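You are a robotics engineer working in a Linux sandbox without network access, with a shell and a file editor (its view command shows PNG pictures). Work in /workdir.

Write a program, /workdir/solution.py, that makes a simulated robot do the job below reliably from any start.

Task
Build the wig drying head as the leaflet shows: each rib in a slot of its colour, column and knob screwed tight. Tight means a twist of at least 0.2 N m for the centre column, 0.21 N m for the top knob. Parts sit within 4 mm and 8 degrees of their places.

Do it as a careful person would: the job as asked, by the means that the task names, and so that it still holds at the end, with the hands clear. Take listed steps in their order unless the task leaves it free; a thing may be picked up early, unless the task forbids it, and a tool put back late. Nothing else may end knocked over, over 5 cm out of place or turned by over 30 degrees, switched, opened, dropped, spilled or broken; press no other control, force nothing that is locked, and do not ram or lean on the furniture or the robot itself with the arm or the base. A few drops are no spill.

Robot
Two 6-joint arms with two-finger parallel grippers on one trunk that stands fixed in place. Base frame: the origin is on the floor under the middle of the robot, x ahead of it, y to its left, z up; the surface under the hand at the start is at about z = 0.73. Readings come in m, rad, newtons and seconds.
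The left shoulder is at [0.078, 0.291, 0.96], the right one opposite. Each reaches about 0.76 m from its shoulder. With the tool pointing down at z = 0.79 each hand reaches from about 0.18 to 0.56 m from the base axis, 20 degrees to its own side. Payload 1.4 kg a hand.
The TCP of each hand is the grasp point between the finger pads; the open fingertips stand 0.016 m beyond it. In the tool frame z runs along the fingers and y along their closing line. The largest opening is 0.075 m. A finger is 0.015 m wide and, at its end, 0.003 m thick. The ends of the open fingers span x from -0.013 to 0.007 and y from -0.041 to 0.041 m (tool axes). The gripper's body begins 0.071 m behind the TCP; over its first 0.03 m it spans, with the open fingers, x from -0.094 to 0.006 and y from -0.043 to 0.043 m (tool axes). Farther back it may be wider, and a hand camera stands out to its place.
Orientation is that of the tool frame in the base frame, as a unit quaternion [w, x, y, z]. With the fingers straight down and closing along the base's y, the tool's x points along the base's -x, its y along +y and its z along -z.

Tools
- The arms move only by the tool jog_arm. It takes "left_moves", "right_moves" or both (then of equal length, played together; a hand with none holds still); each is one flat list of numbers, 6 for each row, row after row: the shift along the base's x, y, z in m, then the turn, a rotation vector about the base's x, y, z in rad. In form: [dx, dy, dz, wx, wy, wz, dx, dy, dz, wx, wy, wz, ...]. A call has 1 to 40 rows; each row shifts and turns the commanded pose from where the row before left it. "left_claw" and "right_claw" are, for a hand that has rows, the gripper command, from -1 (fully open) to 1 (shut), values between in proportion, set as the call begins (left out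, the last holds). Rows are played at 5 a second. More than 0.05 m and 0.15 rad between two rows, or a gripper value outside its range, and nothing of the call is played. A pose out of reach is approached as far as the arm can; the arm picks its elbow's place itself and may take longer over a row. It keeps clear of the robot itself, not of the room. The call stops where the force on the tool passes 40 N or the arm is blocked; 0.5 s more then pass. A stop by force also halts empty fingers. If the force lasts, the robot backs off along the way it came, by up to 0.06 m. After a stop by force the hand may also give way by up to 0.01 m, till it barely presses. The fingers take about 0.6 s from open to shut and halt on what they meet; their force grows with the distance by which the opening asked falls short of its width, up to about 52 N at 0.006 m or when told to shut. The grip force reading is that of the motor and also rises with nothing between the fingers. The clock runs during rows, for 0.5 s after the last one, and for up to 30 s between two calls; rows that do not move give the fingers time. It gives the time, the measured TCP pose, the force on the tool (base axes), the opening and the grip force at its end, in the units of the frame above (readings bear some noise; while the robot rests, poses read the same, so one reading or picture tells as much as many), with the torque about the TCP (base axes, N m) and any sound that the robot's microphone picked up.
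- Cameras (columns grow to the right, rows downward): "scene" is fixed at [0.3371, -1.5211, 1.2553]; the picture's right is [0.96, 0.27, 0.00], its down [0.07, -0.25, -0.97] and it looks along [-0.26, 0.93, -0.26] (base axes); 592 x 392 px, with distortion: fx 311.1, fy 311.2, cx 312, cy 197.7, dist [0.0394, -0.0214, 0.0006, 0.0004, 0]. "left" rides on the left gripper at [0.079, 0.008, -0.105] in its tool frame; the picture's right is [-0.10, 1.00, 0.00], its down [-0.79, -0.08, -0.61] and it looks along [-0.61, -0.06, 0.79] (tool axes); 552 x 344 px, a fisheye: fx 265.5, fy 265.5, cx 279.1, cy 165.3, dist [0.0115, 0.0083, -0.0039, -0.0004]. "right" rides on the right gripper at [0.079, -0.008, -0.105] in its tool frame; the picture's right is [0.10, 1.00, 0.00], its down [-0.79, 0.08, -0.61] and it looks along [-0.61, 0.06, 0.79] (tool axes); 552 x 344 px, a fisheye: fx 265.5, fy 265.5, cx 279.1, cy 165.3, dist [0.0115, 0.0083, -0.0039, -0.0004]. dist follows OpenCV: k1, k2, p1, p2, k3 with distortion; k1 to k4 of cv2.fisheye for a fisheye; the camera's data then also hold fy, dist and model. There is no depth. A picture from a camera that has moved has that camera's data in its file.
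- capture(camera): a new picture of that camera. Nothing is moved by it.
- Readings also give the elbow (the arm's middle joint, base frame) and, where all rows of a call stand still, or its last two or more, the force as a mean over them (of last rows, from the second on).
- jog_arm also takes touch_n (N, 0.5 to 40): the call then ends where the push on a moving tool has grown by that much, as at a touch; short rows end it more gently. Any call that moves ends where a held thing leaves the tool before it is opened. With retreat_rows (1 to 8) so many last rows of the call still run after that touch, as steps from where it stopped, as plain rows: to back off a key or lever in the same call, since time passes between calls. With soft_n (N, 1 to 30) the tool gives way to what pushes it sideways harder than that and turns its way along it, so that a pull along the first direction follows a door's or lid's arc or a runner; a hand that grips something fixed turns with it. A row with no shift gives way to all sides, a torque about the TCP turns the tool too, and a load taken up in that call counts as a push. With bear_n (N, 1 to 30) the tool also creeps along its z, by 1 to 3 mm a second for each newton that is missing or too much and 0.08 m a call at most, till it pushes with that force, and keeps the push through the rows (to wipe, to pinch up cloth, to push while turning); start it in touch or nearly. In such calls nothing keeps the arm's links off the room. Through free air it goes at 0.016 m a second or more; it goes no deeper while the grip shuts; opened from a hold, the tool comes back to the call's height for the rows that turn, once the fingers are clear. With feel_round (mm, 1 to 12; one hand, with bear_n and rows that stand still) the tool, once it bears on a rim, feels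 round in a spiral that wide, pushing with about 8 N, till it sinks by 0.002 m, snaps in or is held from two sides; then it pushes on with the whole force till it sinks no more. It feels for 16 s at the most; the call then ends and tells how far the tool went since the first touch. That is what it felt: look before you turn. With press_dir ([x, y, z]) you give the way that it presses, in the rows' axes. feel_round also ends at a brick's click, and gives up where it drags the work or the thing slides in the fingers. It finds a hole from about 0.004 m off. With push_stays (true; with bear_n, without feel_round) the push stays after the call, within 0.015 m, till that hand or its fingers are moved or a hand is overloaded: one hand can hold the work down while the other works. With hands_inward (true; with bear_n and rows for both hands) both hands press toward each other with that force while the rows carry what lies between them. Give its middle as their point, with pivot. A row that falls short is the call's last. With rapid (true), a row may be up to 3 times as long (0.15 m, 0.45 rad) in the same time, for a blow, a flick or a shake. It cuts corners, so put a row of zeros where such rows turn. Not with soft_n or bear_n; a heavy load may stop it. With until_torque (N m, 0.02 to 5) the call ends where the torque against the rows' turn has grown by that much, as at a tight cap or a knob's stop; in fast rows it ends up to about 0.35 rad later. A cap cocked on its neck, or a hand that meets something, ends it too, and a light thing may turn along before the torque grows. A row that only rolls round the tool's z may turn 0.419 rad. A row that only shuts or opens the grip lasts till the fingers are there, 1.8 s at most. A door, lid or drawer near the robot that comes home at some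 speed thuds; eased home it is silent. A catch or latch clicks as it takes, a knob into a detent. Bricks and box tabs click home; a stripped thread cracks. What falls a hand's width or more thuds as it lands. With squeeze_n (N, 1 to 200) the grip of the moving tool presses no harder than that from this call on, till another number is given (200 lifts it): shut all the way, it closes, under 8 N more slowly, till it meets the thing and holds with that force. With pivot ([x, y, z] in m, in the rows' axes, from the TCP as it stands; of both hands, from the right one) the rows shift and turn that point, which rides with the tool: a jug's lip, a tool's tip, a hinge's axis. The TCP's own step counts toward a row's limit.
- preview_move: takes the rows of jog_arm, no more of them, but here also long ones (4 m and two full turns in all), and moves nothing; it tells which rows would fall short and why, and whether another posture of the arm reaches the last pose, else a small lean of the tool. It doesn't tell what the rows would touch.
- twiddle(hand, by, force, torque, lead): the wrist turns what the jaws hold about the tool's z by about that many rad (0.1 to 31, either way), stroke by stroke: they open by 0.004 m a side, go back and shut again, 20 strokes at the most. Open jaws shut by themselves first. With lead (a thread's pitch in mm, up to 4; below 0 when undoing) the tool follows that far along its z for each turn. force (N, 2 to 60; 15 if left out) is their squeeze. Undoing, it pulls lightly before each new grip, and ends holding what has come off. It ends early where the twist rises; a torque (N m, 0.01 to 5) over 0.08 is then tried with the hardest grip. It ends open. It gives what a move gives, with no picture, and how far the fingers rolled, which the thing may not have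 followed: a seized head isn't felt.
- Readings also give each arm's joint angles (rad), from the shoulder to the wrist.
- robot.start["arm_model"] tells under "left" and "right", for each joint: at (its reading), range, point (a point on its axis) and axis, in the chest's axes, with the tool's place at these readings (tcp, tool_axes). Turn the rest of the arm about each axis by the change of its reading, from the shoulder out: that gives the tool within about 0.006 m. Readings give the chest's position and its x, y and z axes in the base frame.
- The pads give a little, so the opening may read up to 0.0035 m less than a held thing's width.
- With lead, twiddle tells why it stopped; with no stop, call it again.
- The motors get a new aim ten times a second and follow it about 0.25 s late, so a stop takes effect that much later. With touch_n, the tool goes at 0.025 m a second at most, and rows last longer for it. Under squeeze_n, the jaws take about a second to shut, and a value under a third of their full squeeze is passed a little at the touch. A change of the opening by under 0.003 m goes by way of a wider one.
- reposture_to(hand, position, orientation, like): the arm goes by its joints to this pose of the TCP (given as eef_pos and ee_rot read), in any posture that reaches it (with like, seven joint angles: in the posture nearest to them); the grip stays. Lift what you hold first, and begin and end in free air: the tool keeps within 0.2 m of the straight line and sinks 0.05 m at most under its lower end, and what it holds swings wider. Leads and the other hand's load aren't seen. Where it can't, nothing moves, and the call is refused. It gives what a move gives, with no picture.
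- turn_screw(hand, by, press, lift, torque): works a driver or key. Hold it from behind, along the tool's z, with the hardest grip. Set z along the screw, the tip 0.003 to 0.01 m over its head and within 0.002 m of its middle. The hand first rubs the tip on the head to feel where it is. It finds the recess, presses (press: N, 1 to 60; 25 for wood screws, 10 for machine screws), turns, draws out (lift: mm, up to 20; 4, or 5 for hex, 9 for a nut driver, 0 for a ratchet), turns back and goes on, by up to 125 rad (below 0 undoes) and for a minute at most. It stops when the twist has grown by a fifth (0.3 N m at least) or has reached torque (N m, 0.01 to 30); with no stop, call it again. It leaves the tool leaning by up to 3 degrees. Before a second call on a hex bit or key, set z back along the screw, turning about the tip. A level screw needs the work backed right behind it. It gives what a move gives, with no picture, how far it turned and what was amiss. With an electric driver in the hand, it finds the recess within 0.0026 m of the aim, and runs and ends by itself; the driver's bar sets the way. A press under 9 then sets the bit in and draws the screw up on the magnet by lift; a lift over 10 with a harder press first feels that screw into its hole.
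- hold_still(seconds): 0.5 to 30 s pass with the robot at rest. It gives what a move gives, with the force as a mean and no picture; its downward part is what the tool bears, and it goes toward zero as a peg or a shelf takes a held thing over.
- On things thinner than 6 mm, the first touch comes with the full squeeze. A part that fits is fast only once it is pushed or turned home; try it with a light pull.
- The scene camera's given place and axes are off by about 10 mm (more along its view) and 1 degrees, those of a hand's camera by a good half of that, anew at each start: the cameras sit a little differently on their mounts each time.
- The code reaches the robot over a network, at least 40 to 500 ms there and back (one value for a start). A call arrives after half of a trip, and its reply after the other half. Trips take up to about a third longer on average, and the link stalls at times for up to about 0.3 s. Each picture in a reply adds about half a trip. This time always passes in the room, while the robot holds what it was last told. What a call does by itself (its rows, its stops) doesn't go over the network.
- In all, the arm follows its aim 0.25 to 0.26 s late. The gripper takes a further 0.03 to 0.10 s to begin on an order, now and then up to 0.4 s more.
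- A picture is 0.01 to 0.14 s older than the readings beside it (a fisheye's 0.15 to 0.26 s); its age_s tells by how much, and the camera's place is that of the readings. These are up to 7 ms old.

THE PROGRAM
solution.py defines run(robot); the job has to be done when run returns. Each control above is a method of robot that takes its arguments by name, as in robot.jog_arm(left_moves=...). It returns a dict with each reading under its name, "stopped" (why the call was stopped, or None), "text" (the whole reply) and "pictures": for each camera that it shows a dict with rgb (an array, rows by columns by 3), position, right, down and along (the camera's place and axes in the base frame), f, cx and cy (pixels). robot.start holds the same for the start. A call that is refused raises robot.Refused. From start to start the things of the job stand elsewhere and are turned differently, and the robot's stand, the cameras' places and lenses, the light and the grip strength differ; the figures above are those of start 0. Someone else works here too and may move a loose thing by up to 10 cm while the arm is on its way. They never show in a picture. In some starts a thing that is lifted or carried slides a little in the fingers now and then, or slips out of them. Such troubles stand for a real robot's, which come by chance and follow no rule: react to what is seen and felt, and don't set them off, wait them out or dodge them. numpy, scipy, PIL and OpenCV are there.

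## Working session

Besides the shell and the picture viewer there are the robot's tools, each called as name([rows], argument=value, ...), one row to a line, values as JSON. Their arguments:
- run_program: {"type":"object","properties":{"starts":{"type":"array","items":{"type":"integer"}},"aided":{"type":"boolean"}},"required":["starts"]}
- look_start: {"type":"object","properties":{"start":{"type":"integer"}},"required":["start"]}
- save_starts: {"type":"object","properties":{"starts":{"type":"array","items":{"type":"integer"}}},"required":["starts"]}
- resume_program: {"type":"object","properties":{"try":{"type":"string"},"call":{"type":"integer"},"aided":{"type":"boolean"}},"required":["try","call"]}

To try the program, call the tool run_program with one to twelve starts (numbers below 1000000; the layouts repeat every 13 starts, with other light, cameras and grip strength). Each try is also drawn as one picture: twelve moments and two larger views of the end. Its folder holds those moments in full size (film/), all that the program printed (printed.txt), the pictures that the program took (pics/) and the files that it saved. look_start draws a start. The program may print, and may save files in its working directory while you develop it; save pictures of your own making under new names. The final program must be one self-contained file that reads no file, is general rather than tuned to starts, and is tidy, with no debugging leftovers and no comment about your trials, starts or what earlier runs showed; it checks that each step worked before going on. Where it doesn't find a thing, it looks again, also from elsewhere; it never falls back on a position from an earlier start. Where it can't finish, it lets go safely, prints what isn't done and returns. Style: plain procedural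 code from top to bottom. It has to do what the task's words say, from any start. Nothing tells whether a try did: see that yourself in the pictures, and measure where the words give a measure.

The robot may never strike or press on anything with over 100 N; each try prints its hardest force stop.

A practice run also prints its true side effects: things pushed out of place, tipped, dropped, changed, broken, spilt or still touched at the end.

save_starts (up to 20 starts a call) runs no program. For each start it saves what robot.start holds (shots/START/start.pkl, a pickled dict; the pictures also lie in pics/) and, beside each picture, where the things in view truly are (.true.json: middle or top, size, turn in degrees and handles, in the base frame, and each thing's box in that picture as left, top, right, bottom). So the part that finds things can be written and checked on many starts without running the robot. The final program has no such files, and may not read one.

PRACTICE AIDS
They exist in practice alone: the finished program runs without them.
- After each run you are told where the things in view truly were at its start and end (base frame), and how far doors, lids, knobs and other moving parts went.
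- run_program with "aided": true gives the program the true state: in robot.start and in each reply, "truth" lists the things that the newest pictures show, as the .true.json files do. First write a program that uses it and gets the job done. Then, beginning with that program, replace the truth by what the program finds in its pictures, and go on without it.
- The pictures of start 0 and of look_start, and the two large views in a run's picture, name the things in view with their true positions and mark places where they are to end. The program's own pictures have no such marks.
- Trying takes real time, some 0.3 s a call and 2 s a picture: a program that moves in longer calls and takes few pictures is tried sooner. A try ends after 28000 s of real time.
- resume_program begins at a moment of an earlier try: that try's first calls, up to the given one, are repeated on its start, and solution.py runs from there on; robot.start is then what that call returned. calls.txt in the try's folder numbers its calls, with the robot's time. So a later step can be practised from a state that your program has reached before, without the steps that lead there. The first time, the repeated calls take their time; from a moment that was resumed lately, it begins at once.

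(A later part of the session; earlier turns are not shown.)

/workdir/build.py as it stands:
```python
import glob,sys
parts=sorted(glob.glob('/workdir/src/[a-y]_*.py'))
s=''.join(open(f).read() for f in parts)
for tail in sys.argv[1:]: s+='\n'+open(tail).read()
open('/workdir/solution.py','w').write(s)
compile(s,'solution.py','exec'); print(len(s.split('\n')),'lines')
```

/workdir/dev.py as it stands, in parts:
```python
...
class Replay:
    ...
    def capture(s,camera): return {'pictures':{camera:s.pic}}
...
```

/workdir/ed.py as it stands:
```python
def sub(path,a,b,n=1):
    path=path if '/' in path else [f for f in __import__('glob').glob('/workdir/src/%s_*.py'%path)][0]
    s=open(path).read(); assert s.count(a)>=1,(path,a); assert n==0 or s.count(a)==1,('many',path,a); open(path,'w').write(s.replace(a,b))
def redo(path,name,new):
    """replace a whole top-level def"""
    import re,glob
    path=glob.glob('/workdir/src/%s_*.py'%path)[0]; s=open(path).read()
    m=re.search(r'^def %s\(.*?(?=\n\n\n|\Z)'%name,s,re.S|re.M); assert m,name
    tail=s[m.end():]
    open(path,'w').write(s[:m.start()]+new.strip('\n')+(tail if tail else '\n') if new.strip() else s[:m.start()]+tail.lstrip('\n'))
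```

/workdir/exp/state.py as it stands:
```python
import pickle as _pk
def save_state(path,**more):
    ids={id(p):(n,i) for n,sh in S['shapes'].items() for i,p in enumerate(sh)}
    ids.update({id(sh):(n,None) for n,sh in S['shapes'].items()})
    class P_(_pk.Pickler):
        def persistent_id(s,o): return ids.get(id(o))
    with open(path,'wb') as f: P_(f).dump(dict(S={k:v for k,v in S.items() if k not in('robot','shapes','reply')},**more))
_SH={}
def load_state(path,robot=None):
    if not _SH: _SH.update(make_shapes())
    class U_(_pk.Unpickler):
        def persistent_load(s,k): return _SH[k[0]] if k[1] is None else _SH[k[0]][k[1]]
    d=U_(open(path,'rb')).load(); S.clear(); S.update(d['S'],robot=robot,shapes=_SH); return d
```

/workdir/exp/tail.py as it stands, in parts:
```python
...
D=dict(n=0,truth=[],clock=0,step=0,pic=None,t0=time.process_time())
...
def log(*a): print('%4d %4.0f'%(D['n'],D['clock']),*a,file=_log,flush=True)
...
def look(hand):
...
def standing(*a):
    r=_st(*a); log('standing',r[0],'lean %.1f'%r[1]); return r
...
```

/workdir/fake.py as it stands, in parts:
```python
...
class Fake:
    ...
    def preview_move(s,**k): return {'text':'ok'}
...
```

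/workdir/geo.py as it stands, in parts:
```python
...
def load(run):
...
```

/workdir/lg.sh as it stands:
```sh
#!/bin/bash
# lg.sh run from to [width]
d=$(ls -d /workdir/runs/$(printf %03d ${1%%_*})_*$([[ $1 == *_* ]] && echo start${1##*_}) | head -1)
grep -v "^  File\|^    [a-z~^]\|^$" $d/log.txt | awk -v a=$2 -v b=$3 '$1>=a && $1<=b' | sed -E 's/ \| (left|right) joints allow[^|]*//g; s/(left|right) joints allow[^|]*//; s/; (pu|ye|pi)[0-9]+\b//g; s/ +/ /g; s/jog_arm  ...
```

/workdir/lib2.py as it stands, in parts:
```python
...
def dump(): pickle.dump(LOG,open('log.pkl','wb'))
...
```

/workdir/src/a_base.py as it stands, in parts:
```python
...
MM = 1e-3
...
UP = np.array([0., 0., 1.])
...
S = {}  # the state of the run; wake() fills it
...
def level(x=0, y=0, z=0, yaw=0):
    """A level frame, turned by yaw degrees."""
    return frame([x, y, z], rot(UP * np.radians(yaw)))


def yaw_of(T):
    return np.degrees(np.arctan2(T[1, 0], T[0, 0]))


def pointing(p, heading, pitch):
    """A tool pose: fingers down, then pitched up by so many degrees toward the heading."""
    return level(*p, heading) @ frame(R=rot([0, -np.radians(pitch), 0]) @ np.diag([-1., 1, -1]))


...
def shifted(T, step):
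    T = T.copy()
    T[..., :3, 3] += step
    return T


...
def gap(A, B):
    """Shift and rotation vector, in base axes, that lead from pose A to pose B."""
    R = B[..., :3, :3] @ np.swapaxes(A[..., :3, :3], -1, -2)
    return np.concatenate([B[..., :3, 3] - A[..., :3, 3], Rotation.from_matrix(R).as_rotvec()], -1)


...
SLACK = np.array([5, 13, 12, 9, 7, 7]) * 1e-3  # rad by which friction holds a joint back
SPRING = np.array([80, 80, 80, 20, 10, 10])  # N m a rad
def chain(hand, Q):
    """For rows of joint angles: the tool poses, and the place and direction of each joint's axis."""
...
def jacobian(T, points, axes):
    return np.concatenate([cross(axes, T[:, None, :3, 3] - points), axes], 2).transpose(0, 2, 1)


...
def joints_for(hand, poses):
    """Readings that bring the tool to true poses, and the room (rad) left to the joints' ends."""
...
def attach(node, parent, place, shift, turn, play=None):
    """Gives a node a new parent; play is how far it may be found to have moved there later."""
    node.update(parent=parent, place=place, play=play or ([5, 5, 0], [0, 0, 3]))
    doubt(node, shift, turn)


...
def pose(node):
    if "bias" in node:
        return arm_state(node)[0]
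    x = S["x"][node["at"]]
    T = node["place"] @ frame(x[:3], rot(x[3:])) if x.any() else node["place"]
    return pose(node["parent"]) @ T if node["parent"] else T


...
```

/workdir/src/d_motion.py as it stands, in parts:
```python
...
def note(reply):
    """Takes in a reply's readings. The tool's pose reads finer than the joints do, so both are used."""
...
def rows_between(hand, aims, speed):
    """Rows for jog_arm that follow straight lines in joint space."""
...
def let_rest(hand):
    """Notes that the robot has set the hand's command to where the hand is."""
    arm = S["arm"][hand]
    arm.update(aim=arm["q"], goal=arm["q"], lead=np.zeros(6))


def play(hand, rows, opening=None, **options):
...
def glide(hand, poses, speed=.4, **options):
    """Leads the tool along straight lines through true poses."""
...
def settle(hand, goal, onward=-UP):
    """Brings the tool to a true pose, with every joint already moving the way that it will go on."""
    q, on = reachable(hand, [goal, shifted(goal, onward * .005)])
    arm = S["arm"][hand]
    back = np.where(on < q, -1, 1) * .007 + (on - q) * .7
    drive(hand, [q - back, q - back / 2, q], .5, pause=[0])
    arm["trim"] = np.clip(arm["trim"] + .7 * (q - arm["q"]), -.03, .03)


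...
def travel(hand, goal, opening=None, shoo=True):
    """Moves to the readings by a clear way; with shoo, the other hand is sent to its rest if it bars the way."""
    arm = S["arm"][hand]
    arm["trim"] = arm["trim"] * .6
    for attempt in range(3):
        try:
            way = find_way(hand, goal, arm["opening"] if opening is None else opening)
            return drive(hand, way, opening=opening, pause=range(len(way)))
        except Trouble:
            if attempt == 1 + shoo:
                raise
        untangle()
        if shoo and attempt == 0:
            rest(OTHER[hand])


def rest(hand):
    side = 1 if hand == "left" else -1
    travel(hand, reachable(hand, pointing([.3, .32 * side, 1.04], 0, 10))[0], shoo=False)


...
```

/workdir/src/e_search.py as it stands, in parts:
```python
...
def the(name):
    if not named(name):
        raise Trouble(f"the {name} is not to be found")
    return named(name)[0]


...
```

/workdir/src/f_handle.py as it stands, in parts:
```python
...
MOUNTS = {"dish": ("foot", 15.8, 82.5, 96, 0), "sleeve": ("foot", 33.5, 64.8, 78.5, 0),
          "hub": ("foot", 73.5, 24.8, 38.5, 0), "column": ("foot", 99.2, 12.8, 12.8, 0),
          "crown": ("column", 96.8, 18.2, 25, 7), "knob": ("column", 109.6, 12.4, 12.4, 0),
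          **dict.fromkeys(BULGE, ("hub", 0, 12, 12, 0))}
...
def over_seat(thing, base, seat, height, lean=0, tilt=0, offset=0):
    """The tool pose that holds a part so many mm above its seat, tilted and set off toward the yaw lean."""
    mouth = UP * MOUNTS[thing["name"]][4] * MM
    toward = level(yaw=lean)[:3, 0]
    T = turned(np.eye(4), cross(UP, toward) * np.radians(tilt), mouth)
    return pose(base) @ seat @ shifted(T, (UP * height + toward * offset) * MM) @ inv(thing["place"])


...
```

View /workdir/runs/024_start9/film.png

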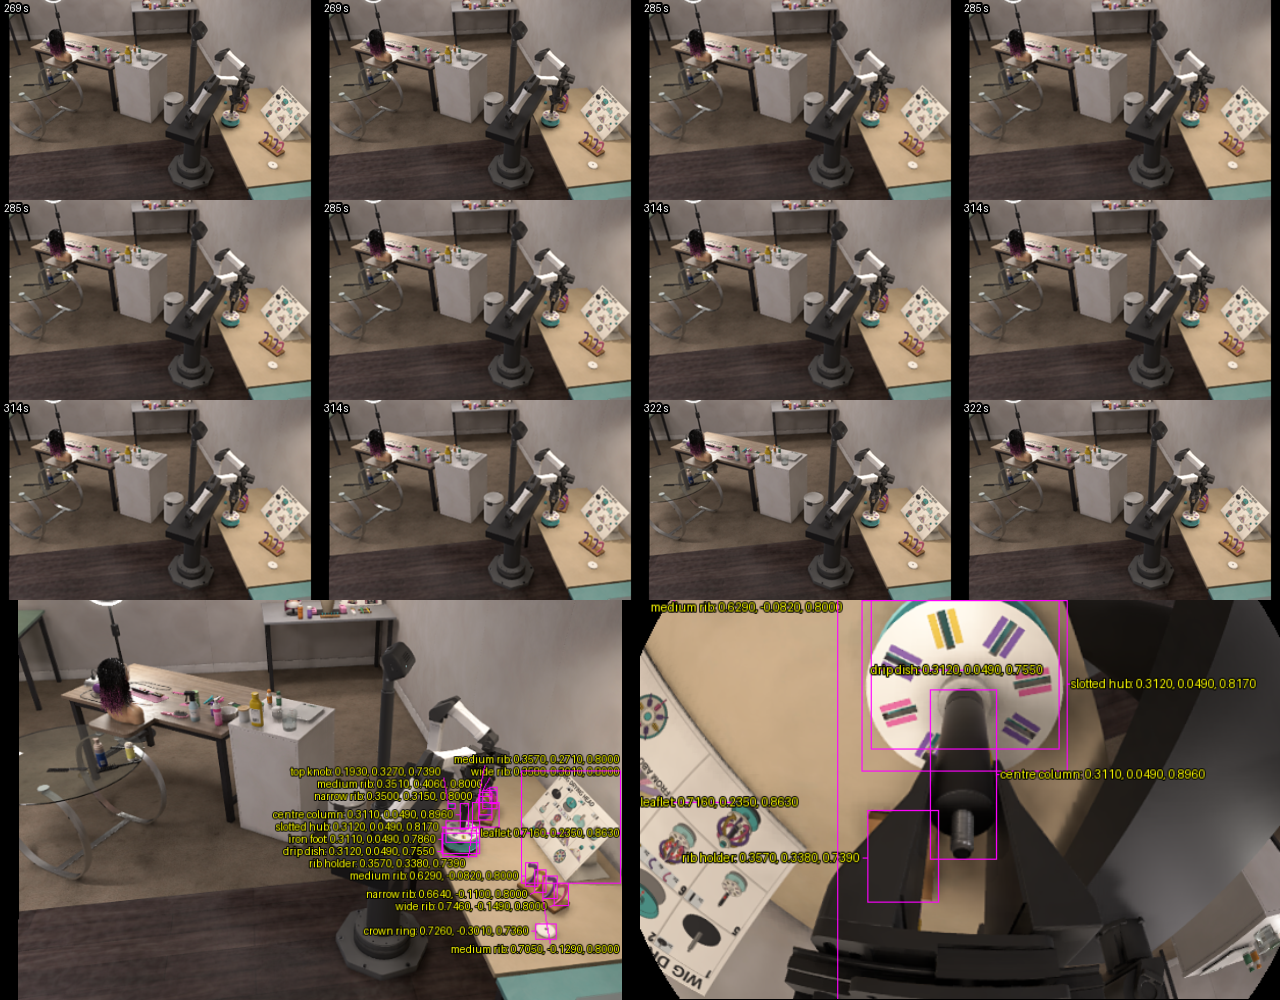

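```bash
cd /workdir && cat > exp/cfg.py <<'E'
UNTIL=0
LOAD='/workdir/runs/023_start9/end.pkl'
def resume(d):
    import re
    R=S['robot'].r; dice=np.random.default_rng(1); out=[]
    for hand,N in (('right',150),('left',0)):
        a=S['arm'][hand]; q0=a['q']
        for k in range(6):
            for s in (-1,1):
                line=q0+np.outer(np.linspace(0,.3,16),np.eye(6)[k]*s); T=chain(hand,line)[0]
                t=R.preview_move(**{hand+'_moves':gap(T[:-1],T[1:]).ravel().tolist()})['text']; m=re.search(r'\((row \d+: [^;]*; [^;]*)',t)
                log(k,s,m[1] if m else t[:60])
        break
    for n in range(120):
        q=q0+dice.normal(0,1,6)*[.25,.3,.4,.3,.3,.8]; q=np.clip(q,a['low']+.05,a['high']-.05); q[2]=max(q[2],.5)
        line=np.linspace(q0+[-.1,-.1,.1,-.1,0,0],q,30); T=chain(hand,np.vstack([q0,line]))[0]
        t=R.preview_move(**{hand+'_moves':gap(T[:-1],T[1:]).ravel().tolist()})['text']; out.append((line,t))
    _pk.dump(out,open('probe.pkl','wb'))
E
python3 build.py exp/tail.py
```

```text
1789 lines
```

resume_program(try="023_start9", call=188, aided=true)

```text
start 9: the program ran to its end; ended at 332 s after 132 calls; force stops 0; side effects: dh column is still touched; picture: runs/025_start9/film.png
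truly, at the start (base frame, m): iron foot middle [0.47, 0.065, 0.786], turned -55.0 degrees; drip dish middle [0.254, 0.158, 0.739], turned -55.0 degrees; neck sleeve middle [0.252, 0.342, 0.75], turned -27.0 degrees; slotted hub middle [0.481, -0.171, 0.743], turned -55.0 degrees; narrow rib middle [0.35, 0.315, 0.8], turned 3.0 degrees; medium rib middle [0.351, 0.406, 0.8], turned 3.0 degrees; wide rib middle [0.358, 0.361, 0.8], turned 3.0 degrees; medium rib middle [0.357, 0.271, 0.8], turned 3.0 degrees; narrow rib middle [0.664, -0.11, 0.8], turned 58.0 degrees; medium rib middle [0.629, -0.082, 0.8], turned 58.0 degrees; wide rib middle [0.746, -0.149, 0.8], turned 58.0 degrees; medium rib middle [0.705, -0.129, 0.8], turned 58.0 degrees; crown ring middle [0.726, -0.301, 0.736], turned -61.0 degrees; centre column middle [0.523, -0.32, 0.791], turned -47.0 degrees; top knob middle [0.193, 0.327, 0.739], turned -45.0 degrees; rib holder middle [0.357, 0.338, 0.739], turned -87.0 degrees
truly, at the end (base frame, m): iron foot middle [0.311, 0.049, 0.786], turned -67.0 degrees; drip dish middle [0.312, 0.049, 0.755], turned -155.0 degrees; slotted hub middle [0.312, 0.049, 0.817], turned -67.0 degrees; narrow rib middle [0.35, 0.315, 0.8], turned 3.0 degrees; medium rib middle [0.351, 0.406, 0.8], turned 3.0 degrees; wide rib middle [0.358, 0.361, 0.8], turned 3.0 degrees; medium rib middle [0.357, 0.271, 0.8], turned 3.0 degrees; narrow rib middle [0.664, -0.11, 0.8], turned 58.0 degrees; medium rib middle [0.629, -0.082, 0.8], turned 58.0 degrees; wide rib middle [0.746, -0.149, 0.8], turned 58.0 degrees; medium rib middle [0.705, -0.129, 0.8], turned 58.0 degrees; crown ring middle [0.726, -0.301, 0.736], turned -61.0 degrees; centre column middle [0.311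, 0.049, 0.896], turned -28.0 degrees; top knob middle [0.193, 0.327, 0.739], turned -45.0 degrees; rib holder middle [0.357, 0.338, 0.739], turned -87.0 degrees; leaflet middle [0.716, 0.235, 0.863], turned -55.0 degrees
```

```bash
cd /workdir && ./lg.sh 25 60 220 230; cat > w5.py <<'E'
exec(open('dev.py').read())
import re
load_state('runs/024_start9/end.pkl'); h='right'
rows=[]
for line,t in pickle.load(open('runs/025_start9/probe.pkl','rb')):
    m=re.search(r'\(row (\d+): ([^;]*); short by ([0-9.]+) m',t)
    if m and 'body' in m[2]:
        q=line[int(m[1])-1]; T,J,A=chain(h,q[None]); rows.append((q,J[0,2],T[0,:3,3],int(m[1])))
for q,e,p,k in sorted(rows,key=lambda r:r[0][1])[::2]: print(k,q,(e*1e3).round(),(p*1e3).round())
E
python3 w5.py
```

```text
 188 0 0 -1 every row is in reach
 188 0 0 1 row 3: the arm would meet the other arm; short by 0.004 m and 0.017 rad
 188 0 1 -1 every row is in reach
 188 0 1 1 row 2: the arm would meet the other arm; short by 0.006 m and 0.017 rad
 188 0 2 -1 every row is in reach
 188 0 2 1 row 3: the arm would meet the other arm; short by 0.007 m and 0.017 rad
 188 0 3 -1 every row is in reach
 188 0 3 1 row 10: joint 4 at its end (1 is at the shoulder); short by 0.004 m and 0.017 rad
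 188 0 4 -1 every row is in reach
 188 0 4 1 every row is in reach
 188 0 5 -1 every row is in reach
 188 0 5 1 every row is in reach
29 [0.8  0.99 1.67 1.48 1.65 0.76] [ 227. -128. 1106.] [ 177. -154.  812.]
```

```bash
cd /workdir && cat > exp/cfg.py <<'E'
UNTIL=0
LOAD='/workdir/runs/023_start9/end.pkl'
def resume(d):
    hand='right'; thing=the('column'); base=the('foot'); arm=S['arm'][hand]; R=S['robot']
    T=inv(pose(base))@pose(thing); seat=level(z=MOUNTS['column'][1]*MM,yaw=yaw_of(T))
    def st(): standing(thing,base,seat); log([t['foot_top_z']+t['centre'][:2]+[t['yaw']] for t in D['truth'] if 'column' in t['name'] or 'hub' in t['name']],arm['q'])
    rest('left')
    glide(hand,[over_seat(thing,base,seat,3)],.1); st()
    for k in range(4):
        r=R.twiddle(hand=hand,by=12,lead=1.25,torque=.3); note(r); let_rest(hand)
        S['held'][hand]=None; attach(thing,base,shifted(seat,UP*.003),2,2,play=(4,3)); look('left'); st()
        if r['stopped']: break
E
python3 build.py exp/tail.py
```

```text
1789 lines
```

resume_program(try="023_start9", call=188, aided=true)

```text
start 9: the program ran to its end; ended at 367 s after 6 calls; force stops 0; side effects: dh column is still touched; picture: runs/026_start9/film.png
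truly, at the start (base frame, m): iron foot middle [0.47, 0.065, 0.786], turned -55.0 degrees; drip dish middle [0.254, 0.158, 0.739], turned -55.0 degrees; neck sleeve middle [0.252, 0.342, 0.75], turned -27.0 degrees; slotted hub middle [0.481, -0.171, 0.743], turned -55.0 degrees; narrow rib middle [0.35, 0.315, 0.8], turned 3.0 degrees; medium rib middle [0.351, 0.406, 0.8], turned 3.0 degrees; wide rib middle [0.358, 0.361, 0.8], turned 3.0 degrees; medium rib middle [0.357, 0.271, 0.8], turned 3.0 degrees; narrow rib middle [0.664, -0.11, 0.8], turned 58.0 degrees; medium rib middle [0.629, -0.082, 0.8], turned 58.0 degrees; wide rib middle [0.746, -0.149, 0.8], turned 58.0 degrees; medium rib middle [0.705, -0.129, 0.8], turned 58.0 degrees; crown ring middle [0.726, -0.301, 0.736], turned -61.0 degrees; centre column middle [0.523, -0.32, 0.791], turned -47.0 degrees; top knob middle [0.193, 0.327, 0.739], turned -45.0 degrees; rib holder middle [0.357, 0.338, 0.739], turned -87.0 degrees
truly, at the end (base frame, m): iron foot middle [0.311, 0.049, 0.786], turned -67.0 degrees; drip dish middle [0.312, 0.049, 0.755], turned -155.0 degrees; slotted hub middle [0.312, 0.049, 0.817], turned -67.0 degrees; narrow rib middle [0.35, 0.315, 0.8], turned 3.0 degrees; medium rib middle [0.351, 0.406, 0.8], turned 3.0 degrees; wide rib middle [0.358, 0.361, 0.8], turned 3.0 degrees; medium rib middle [0.357, 0.271, 0.8], turned 3.0 degrees; narrow rib middle [0.664, -0.11, 0.8], turned 58.0 degrees; medium rib middle [0.629, -0.082, 0.8], turned 58.0 degrees; wide rib middle [0.746, -0.149, 0.8], turned 58.0 degrees; medium rib middle [0.705, -0.129, 0.8], turned 58.0 degrees; crown ring middle [0.726, -0.301, 0.736], turned -61.0 degrees; centre column middle [0.311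, 0.049, 0.896], turned -166.0 degrees; top knob middle [0.193, 0.327, 0.739], turned -45.0 degrees; rib holder middle [0.357, 0.338, 0.739], turned -87.0 degrees; rib holder middle [0.688, -0.115, 0.739], turned -32.0 degrees
```

```bash
cd /workdir && ./lg.sh 26 60 220 530 | sed -E 's/(crow|hold|dish|fing) [0-9]+( e\[[^]]*\])?;? ?//g'
```

```text
 188 0 > rest left
 189 319 l 22 [324.7 189.1 945.1] F [ 0.6 -0.5 -1.8] op 74.6 left hand out of reach, approached as far as the arm can: row 1 (row 1: the arm would meet the other arm; short by 0.009 m and 0.035 rad)
 190 320 l 2 [331.8 219.4 940.2] F [-2.2 -2.2 -0.1] op 74.6 
 191 324 l 15 [ 295.1 323. 1043.2] F [ 0.3 0.5 -1.5] op 74.6 
 192 326 r 4 [313.4 51.8 926.6] F [-5.7 -9.6 1.7] op 23.9 
 192 326 standing [ 0.9 -1. 5.3] lean 0.2
 192 326 [] [ 1. 0.8 0.9 1.4 1.6 -0.7]
 193 366 twiddle r 0 [310.6 47.4 908.6] F [ 2. 3.1 -0.7] op 24.4 the arm has no room for the strokes fingers rolled: 2.496 | strokes: 5 | stopped: the arm has no room for the strokes
 194 366 look l foot 34 e[ 1 -3 -0]; hub 77 e[ 1 -2 0]; colu 96 e[ 2 -4 -1]; 
 194 366 standing [ 0.2 -1.3 4.7] lean 0.4
 194 366 [[0.804, 0.83, 0.312, 0.049, -67.0], [0.834, 0.957, 0.311, 0.049, -166.0]] [0.8 0.6 1.4 1.2 1.6 2. ]
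```

```bash
cd /workdir && python3 - <<'E'
from ed import *
redo('d','drive','''
def drive(hand, Q, speed=1, opening=None, lift=0, halts=False, wait=0, **options):
    """Leads the joints through the readings Q, aiming ahead by their slack and against a weight of lift newtons.

    With halts, the hand stands still for a moment at each; it stands still for wait rows at first."""
    arm = S["arm"][hand]
    rows, aims, last, lead = [np.zeros((wait, 6))], [arm["aim"]], arm["q"], arm["lead"]
    for k, q in enumerate(Q):
        lead, before = np.where(np.abs(q - last) > .001, np.sign(q - last) * SLACK, lead), lead
        ahead = lead + arm["trim"] + lift * jacobian(*chain(hand, q[None]))[0, 2] / SPRING
        aims += [aims[-1] + lead - before + (q - last) * .1, q + ahead]
        last = q
        if halts or k == len(Q) - 1:
            rows += [rows_between(hand, aims, speed), np.zeros((int(halts), 6))]
            aims = aims[-1:]
    arm.update(aim=aims[-1], goal=last, lead=lead)
    play(hand, np.vstack(rows), opening, **options)
''')
sub('d',"pause=range(len(way))","halts=True")
sub('d',"drive(hand, [q - back, q - back / 2, q], .5, pause=[0])","drive(hand, [q - back, q], .25, halts=True)")
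E
sed -n '/^def rows_between/,/^def let_rest/p' src/d_motion.py
cat > exp/cfg.py <<'E'
UNTIL=0
LOAD='/workdir/runs/023_start9/end.pkl'
def resume(d):
    hand='right'; thing=the('column'); base=the('foot'); arm=S['arm'][hand]; R=S['robot']
    T=inv(pose(base))@pose(thing); seat=level(z=MOUNTS['column'][1]*MM,yaw=yaw_of(T))
    def st(): 
        r=R.capture(camera='left'); log([t['foot_top_z']+t['centre'][:2]+[t['yaw']] for t in D['truth'] if 'column' in t['name'] or 'hub' in t['name']])
    def tq(s): log(s,'Tz %.2f'%S['reply'][hand+'_torque'][2],'lag',(arm['aim']-arm['q'])*1e3,'grip',S['reply'][hand+'_finger_force'],'q5 %.2f'%arm['q'][5])
    rest('left')
    yaws=np.arange(60,-200,-8.)
    def ring(h):
        Q,room=joints_for(hand,[pose(base)@seat@level(z=h*MM,yaw=y)@pointing([0,0,.0925],0,0)@level(yaw=0) for y in np.arange(360,-360,-8.)])
        ok=np.flatnonzero(room>.04); runs=np.split(ok,np.flatnonzero((np.diff(ok)>1)|(np.abs(np.diff(Q[ok,5]))>1))+1)
        return Q[max(runs,key=len)]
    h=4
    for k,sq in enumerate([12]*9+[20,30,52]):
        Q=ring(h); mid=np.argmin(np.abs(Q[:,5])); now=np.argmin(np.abs(Q[:,5]-arm['q'][5]))
        if k==0: log(len(Q),Q[0],Q[-1])
        drive(hand,Q[:now+1][::-1],1,.05,wait=2); tq('back')
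        if k==1:
            drive(hand,Q[1:mid+1],1); tq('free mid'); drive(hand,Q[:mid][::-1],1)
        drive(hand,Q[1:mid+1],1,0,wait=6,squeeze_n=sq); tq('mid %d'%sq)
        drive(hand,Q[mid+1:],1); tq('end'); st()
        h=max(h-.7,0)
E
python3 build.py exp/tail.py
```

```text
def rows_between(hand, aims, speed):
    """Rows for jog_arm that follow straight lines in joint space."""
    fine = np.vstack([np.linspace(a, b, 25) for a, b in zip(aims, aims[1:])])
    T = chain(hand, fine)[0]
    steps = gap(T[:-1], T[1:])
    length = np.maximum(norm(steps[:, :3], axis=1) / .048, norm(steps[:, 3:], axis=1) / .145)
    time = np.r_[0, np.cumsum(length / speed + 1e-9)]
    ticks = np.linspace(0, time[-1], int(time[-1]) + 2)
    T = chain(hand, np.array([np.interp(ticks, time, q) for q in fine.T]).T)[0]
    return gap(T[:-1], T[1:])


def let_rest(hand):
1793 lines
```

resume_program(try="023_start9", call=188, aided=true)

```text
start 9: the program ran to its end; ended at 491 s after 53 calls; force stops 0; side effects: dh column is still touched; picture: runs/027_start9/film.png
truly, at the start (base frame, m): iron foot middle [0.47, 0.065, 0.786], turned -55.0 degrees; drip dish middle [0.254, 0.158, 0.739], turned -55.0 degrees; neck sleeve middle [0.252, 0.342, 0.75], turned -27.0 degrees; slotted hub middle [0.481, -0.171, 0.743], turned -55.0 degrees; narrow rib middle [0.35, 0.315, 0.8], turned 3.0 degrees; medium rib middle [0.351, 0.406, 0.8], turned 3.0 degrees; wide rib middle [0.358, 0.361, 0.8], turned 3.0 degrees; medium rib middle [0.357, 0.271, 0.8], turned 3.0 degrees; narrow rib middle [0.664, -0.11, 0.8], turned 58.0 degrees; medium rib middle [0.629, -0.082, 0.8], turned 58.0 degrees; wide rib middle [0.746, -0.149, 0.8], turned 58.0 degrees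; medium rib middle [0.705, -0.129, 0.8], turned 58.0 degrees; crown ring middle [0.726, -0.301, 0.736], turned -61.0 degrees; centre column middle [0.523, -0.32, 0.791], turned -47.0 degrees; top knob middle [0.193, 0.327, 0.739], turned -45.0 degrees; rib holder middle [0.357, 0.338, 0.739], turned -87.0 degrees
truly, at the end (base frame, m): iron foot middle [0.287, 0.069, 0.786], turned -114.0 degrees; drip dish middle [0.287, 0.069, 0.755], turned 158.0 degrees; slotted hub middle [0.287, 0.069, 0.817], turned -117.0 degrees; narrow rib middle [0.35, 0.315, 0.8], turned 3.0 degrees; medium rib middle [0.351, 0.406, 0.8], turned 3.0 degrees; wide rib middle [0.358, 0.361, 0.8], turned 3.0 degrees; medium rib middle [0.357, 0.271, 0.8], turned 3.0 degrees; narrow rib middle [0.664, -0.11, 0.8], turned 58.0 degrees; medium rib middle [0.629, -0.082, 0.8], turned 58.0 degrees; wide rib middle [0.746, -0.149, 0.8], turned 58.0 degrees; medium rib middle [0.705, -0.129, 0.8], turned 58.0 degrees; crown ring middle [0.726, -0.301, 0.736], turned -61.0 degrees; centre column middle [0.287, 0.069, 0.891], turned -100.0 degrees; top knob middle [0.193, 0.327, 0.739], turned -45.0 degrees; rib holder middle [0.357, 0.338, 0.739], turned -87.0 degrees
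```

```bash
cd /workdir && ./lg.sh 27 60 320 200 | sed -E 's/(crow|hold|dish|fing) [0-9]+( e\[[^]]*\])?;? ?//g'
```

```text
 188 0 > rest left
 189 319 l 22 [325. 189. 945.3] F [ 2.5 -0.2 -1.1] op 74.6 left hand out of reach, approached as far as the arm can: row 1 (row 1: the arm would meet the other arm; short by 0.009 m and 0.035 rad)
 190 321 l 2 [332.4 219.5 940.4] F [-2.6 -2.2 -0.4] op 74.6 
 191 324 l 15 [ 294.6 323. 1043.5] F [1.3 0.9 0.3] op 74.6 
 191 324 21 [ 1. 0.8 1. 1.4 1.6 -0.8] [0.9 0.6 1.3 1.3 1.6 1.9]
 192 326 r 4 [312.6 57.4 918.1] F [ 1.5 -0.1 1.6] op 49.9 
 192 326 back Tz -0.07 lag [ 3.4 -23.2 -18.3 34.6 1.5 -23.5] grip 0.1 q5 -0.74
 193 331 r 12 [313.5 53.3 915.9] F [-2.2 -4.4 0.5] op 24.8 
 193 331 mid 12 Tz 0.07 lag [ -3.4 -1.4 -44.5 50.5 8.6 -0.3] grip 14.4 q5 0.02
 194 335 r 14 [308.1 52.4 916.3] F [1. 0.2 0.8] op 24.7 
 194 335 end Tz 0.07 lag [ 7.2 -27.8 -25. 27. -7.4 0.2] grip 14.3 q5 1.88
 195 335 [[0.804, 0.83, 0.312, 0.049, -67.0], [0.834, 0.957, 0.311, 0.049, 173.0]]
 196 340 r 22 [313.3 57.6 914.1] F [4.5 6.9 1.8] op 50.3 
 196 340 back Tz -0.02 lag [ 1.9 -36.8 -9.6 31.3 -6.2 -28. ] grip 0.1 q5 -0.74
 197 342 r 7 [313.6 53.8 915.5] F [-5.6 -8.8 -0.9] op 50.3 
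 197 342 free mid Tz 0.06 lag [ -5.4 -10.4 -27.6 38.9 1.5 -12.9] grip 0.1 q5 0.03
 198 345 r 7 [313.3 56.9 912.9] F [0.6 0.8 0.4] op 50.3 
 199 350 r 13 [313.1 52.9 912.9] F [-5.7 -8.6 1. ] op 24.3 
 199 350 mid 12 Tz 0.04 lag [ -3.4 -22.1 -18.9 29.2 6.4 -10.9] grip 12.0 q5 0.03
 200 353 r 14 [307.9 52.6 913.5] F [3.4 2.3 1.7] op 24.2 
 200 353 end Tz 0.06 lag [ 5.1 -27.9 -32.7 34.2 -10.6 -10.8] grip 11.7 q5 1.89
 201 353 [[0.804, 0.83, 0.312, 0.049, -67.0], [0.834, 0.956, 0.311, 0.049, 13.0]]
 202 359 r 22 [313.3 56.7 912.9] F [0.7 1.2 0.3] op 50.6 
 202 359 back Tz -0.03 lag [ 3.2 -39.1 -8. 27.2 -5.7 -26.3] grip 0.1 q5 -0.74
 203 364 r 13 [313.5 53.2 912.8] F [-3.8 -6.9 0.2] op 24.2 
 203 364 mid 12 Tz 0.08 lag [ -2.3 -16.6 -25.7 36.5 8.9 -9.2] grip 15.7 q5 0.03
 204 367 r 14 [308.2 52.3 913.1] F [3.3 0.3 1.8] op 24.2 
 204 367 end Tz 0.06 lag [ 5.5 -30.6 -27. 28.4 -12.2 -8.9] grip 15.7 q5 1.89
 205 367 [[0.804, 0.83, 0.312, 0.049, -67.0], [0.833, 0.956, 0.311, 0.049, -147.0]]
 206 372 r 22 [313.4 57.2 911.6] F [ 1.2 0.2 -0.3] op 50.4 
 206 372 back Tz -0.02 lag [ 1.7 -34.8 -17.7 37.8 -8.9 -28.8] grip 0.1 q5 -0.74
 207 378 r 13 [313.1 53.1 911.2] F [-5.1 -8.8 0.4] op 24.2 
 207 378 mid 12 Tz 0.10 lag [ -3.1 -16.5 -29.5 38.6 8.2 -10.8] grip 11.9 q5 0.03
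 208 381 r 14 [307.8 52.4 912.1] F [1.1 0.6 0.1] op 24.2 
 208 381 end Tz 0.04 lag [ 4.7 -32.2 -25.4 27.3 -12.6 -6.1] grip 12.0 q5 1.89
 209 381 [[0.804, 0.83, 0.312, 0.049, -67.0], [0.833, 0.955, 0.311, 0.049, 53.0]]
 210 386 r 22 [312.9 57.5 911.8] F [1.7 2.8 1.4] op 50.2 
 210 386 back Tz -0.04 lag [ 0.1 -36. -12.2 33. -9.6 -29.3] grip 0.0 q5 -0.74
 211 391 r 13 [313.9 53.5 910.5] F [-5.5 -9.1 0.7] op 24.3 
 211 391 mid 12 Tz 0.09 lag [ -2.3 -20. -23.1 36.9 8.4 -7.6] grip 16.3 q5 0.02
 212 395 r 14 [308.1 52. 911.3] F [4.4 1.7 2.9] op 24.3 
 212 395 end Tz 0.08 lag [ 5.5 -29.8 -29.6 30.2 -12.8 -10.7] grip 15.6 q5 1.89
 213 395 [[0.804, 0.83, 0.312, 0.049, -67.0], [0.832, 0.955, 0.311, 0.049, -107.0]]
 214 400 r 22 [312.7 57.8 911. ] F [ 0.4 -1.2 -1.1] op 50.1 
 214 400 back Tz -0.03 lag [ -0.8 -39. -7.5 30. -11. -34.5] grip 0.1 q5 -0.73
 215 406 r 13 [313.2 53.8 910.3] F [-5.3 -8.2 -0.7] op 24.2 
 215 406 mid 12 Tz 0.06 lag [ -3.9 -19.1 -22.6 35.6 7.3 -11.8] grip 11.6 q5 0.03
 216 409 r 14 [308.2 52.1 910.8] F [3.7 2.1 1.7] op 24.2 
 216 409 end Tz 0.05 lag [ 4.3 -30.3 -27.4 29.2 -16.2 -7.5] grip 10.9 q5 1.89
 217 409 [[0.804, 0.83, 0.312, 0.049, -67.0], [0.831, 0.954, 0.311, 0.049, 92.0]]
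 218 414 r 22 [313.6 58.4 910.1] F [3.7 5.7 1.7] op 50.4 
 218 414 back Tz -0.03 lag [ 1.8 -40.8 -4.9 31.7 -5.6 -28.7] grip 0.1 q5 -0.74
 219 419 r 13 [313.5 54.8 909.7] F [3.4 2.6 2.5] op 24.3 
 219 419 mid 12 Tz 0.10 lag [ -5.3 -21.8 -17.6 36.1 7. -7.4] grip 15.8 q5 0.02
 220 423 r 14 [308.3 51.8 909.9] F [ 2.6 -0.1 -0.5] op 24.3 
 220 423 end Tz 0.05 lag [ 4.9 -33.7 -23.4 24. -15.8 -12.2] grip 15.9 q5 1.89
 221 423 [[0.804, 0.83, 0.312, 0.049, -67.0], [0.831, 0.953, 0.311, 0.049, -69.0]]
 222 428 r 22 [312.5 57.6 910.7] F [3.5 4.8 1.3] op 50.1 
 222 428 back Tz -0.08 lag [ -0.5 -31.9 -18.5 37.7 -9.2 -32.4] grip 0.1 q5 -0.73
 223 433 r 13 [314.4 54.1 909.9] F [-1.6 -2.3 -1.6] op 24.5 
 223 433 mid 12 Tz 0.05 lag [ -2.2 -19.1 -21.6 38.7 7.3 -12.4] grip 11.9 q5 0.03
 224 436 r 14 [308.2 51.9 910.6] F [4.6 2.5 1.9] op 24.5 
 224 436 end Tz 0.07 lag [ 3.8 -27.6 -30.3 30.7 -18. -11.3] grip 11.6 q5 1.89
 225 436 [[0.804, 0.83, 0.312, 0.049, -67.0], [0.83, 0.953, 0.311, 0.049, 130.0]]
 226 442 r 22 [312.5 57.4 910.7] F [1.6 3.1 1.2] op 50.3 
 226 442 back Tz -0.02 lag [ 0.6 -32.1 -17.8 36.5 -6.4 -29.2] grip 0.1 q5 -0.74
 227 447 r 13 [313.3 53.8 910.5] F [-5.4 -8.8 0.1] op 24.7 
 227 447 mid 12 Tz 0.08 lag [ -4.8 -14. -28.6 40.3 5.6 -9.1] grip 10.9 q5 0.03
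 228 451 r 14 [307.6 52.4 910.5] F [-0.6 -2.1 -0.8] op 24.7 
 228 451 end Tz 0.17 lag [ 1.5 -26.2 -32.8 35.2 -19.8 -3.9] grip 10.4 q5 1.88
 229 451 [[0.804, 0.83, 0.312, 0.049, -67.0], [0.83, 0.952, 0.311, 0.049, -27.0]]
 230 456 r 22 [312.2 57.7 910.2] F [4.5 6.5 0.8] op 50.6 
 230 456 back Tz -0.02 lag [ -0.9 -38.7 -9.1 30.1 -8.9 -34.5] grip 0.2 q5 -0.73
 231 461 r 13 [312.9 52.3 910.1] F [-5.9 -8.9 0.1] op 24.3 
 231 461 mid 20 Tz 0.19 lag [ -6.1 -11. -36.1 40.5 3.9 11.2] grip 17.3 q5 0.01
 232 465 r 14 [304.9 57.8 911.5] F [3.9 4.2 1.8] op 24.5 
 232 465 end Tz 0.21 lag [ -4.7 -33.2 -21. 35.8 -3.3 6.3] grip 18.3 q5 1.87
 233 465 [[0.804, 0.83, 0.312, 0.049, -68.0], [0.83, 0.952, 0.311, 0.049, -40.0]]
 234 470 r 22 [311.9 58.3 910.6] F [ 0.2 -0.2 -0.7] op 50.5 
 234 470 back Tz -0.05 lag [ -2.1 -35.4 -12.9 34. -8.7 -33. ] grip 0.1 q5 -0.73
 235 474 r 13 [314.4 54.7 910.5] F [-3.5 -6.1 0.4] op 24.0 
 235 474 mid 30 Tz 0.46 lag [ -5.8 -9. -36.1 52.1 9.1 23.8] grip 28.9 q5 -0.01
 236 478 r 14 [306.5 54.6 911.9] F [4.5 5.4 0.7] op 24.1 
 236 478 end Tz 0.40 lag [ -1.3 -26.7 -27.6 38.5 -15.4 22.3] grip 29.6 q5 1.86
 237 478 [[0.804, 0.83, 0.311, 0.049, -69.0], [0.83, 0.952, 0.311, 0.049, -47.0]]
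 238 483 r 22 [311.5 58.3 910.3] F [3.4 6.3 1.3] op 50.2 
 238 483 back Tz -0.07 lag [ -3.6 -33.5 -17.5 37.8 -10.9 -35. ] grip 0.1 q5 -0.73
 239 487 r 13 [311.3 50.5 910. ] F [ 1.1 -1.7 -0.3] op 23.8 
 239 487 mid 52 Tz 0.61 lag [-10.1 -12.2 -36.3 31.1 5.7 50.2] grip 49.1 q5 -0.03
 240 491 r 14 [289.6 65.9 911. ] F [-0.2 5.7 -0.6] op 24.0 
 240 491 end Tz 0.27 lag [-27.5 -37.7 -23.2 32.4 38.5 24.4] grip 48.5 q5 1.86
 241 491 [[0.804, 0.83, 0.287, 0.069, -117.0], [0.83, 0.952, 0.287, 0.069, -100.0]]
```

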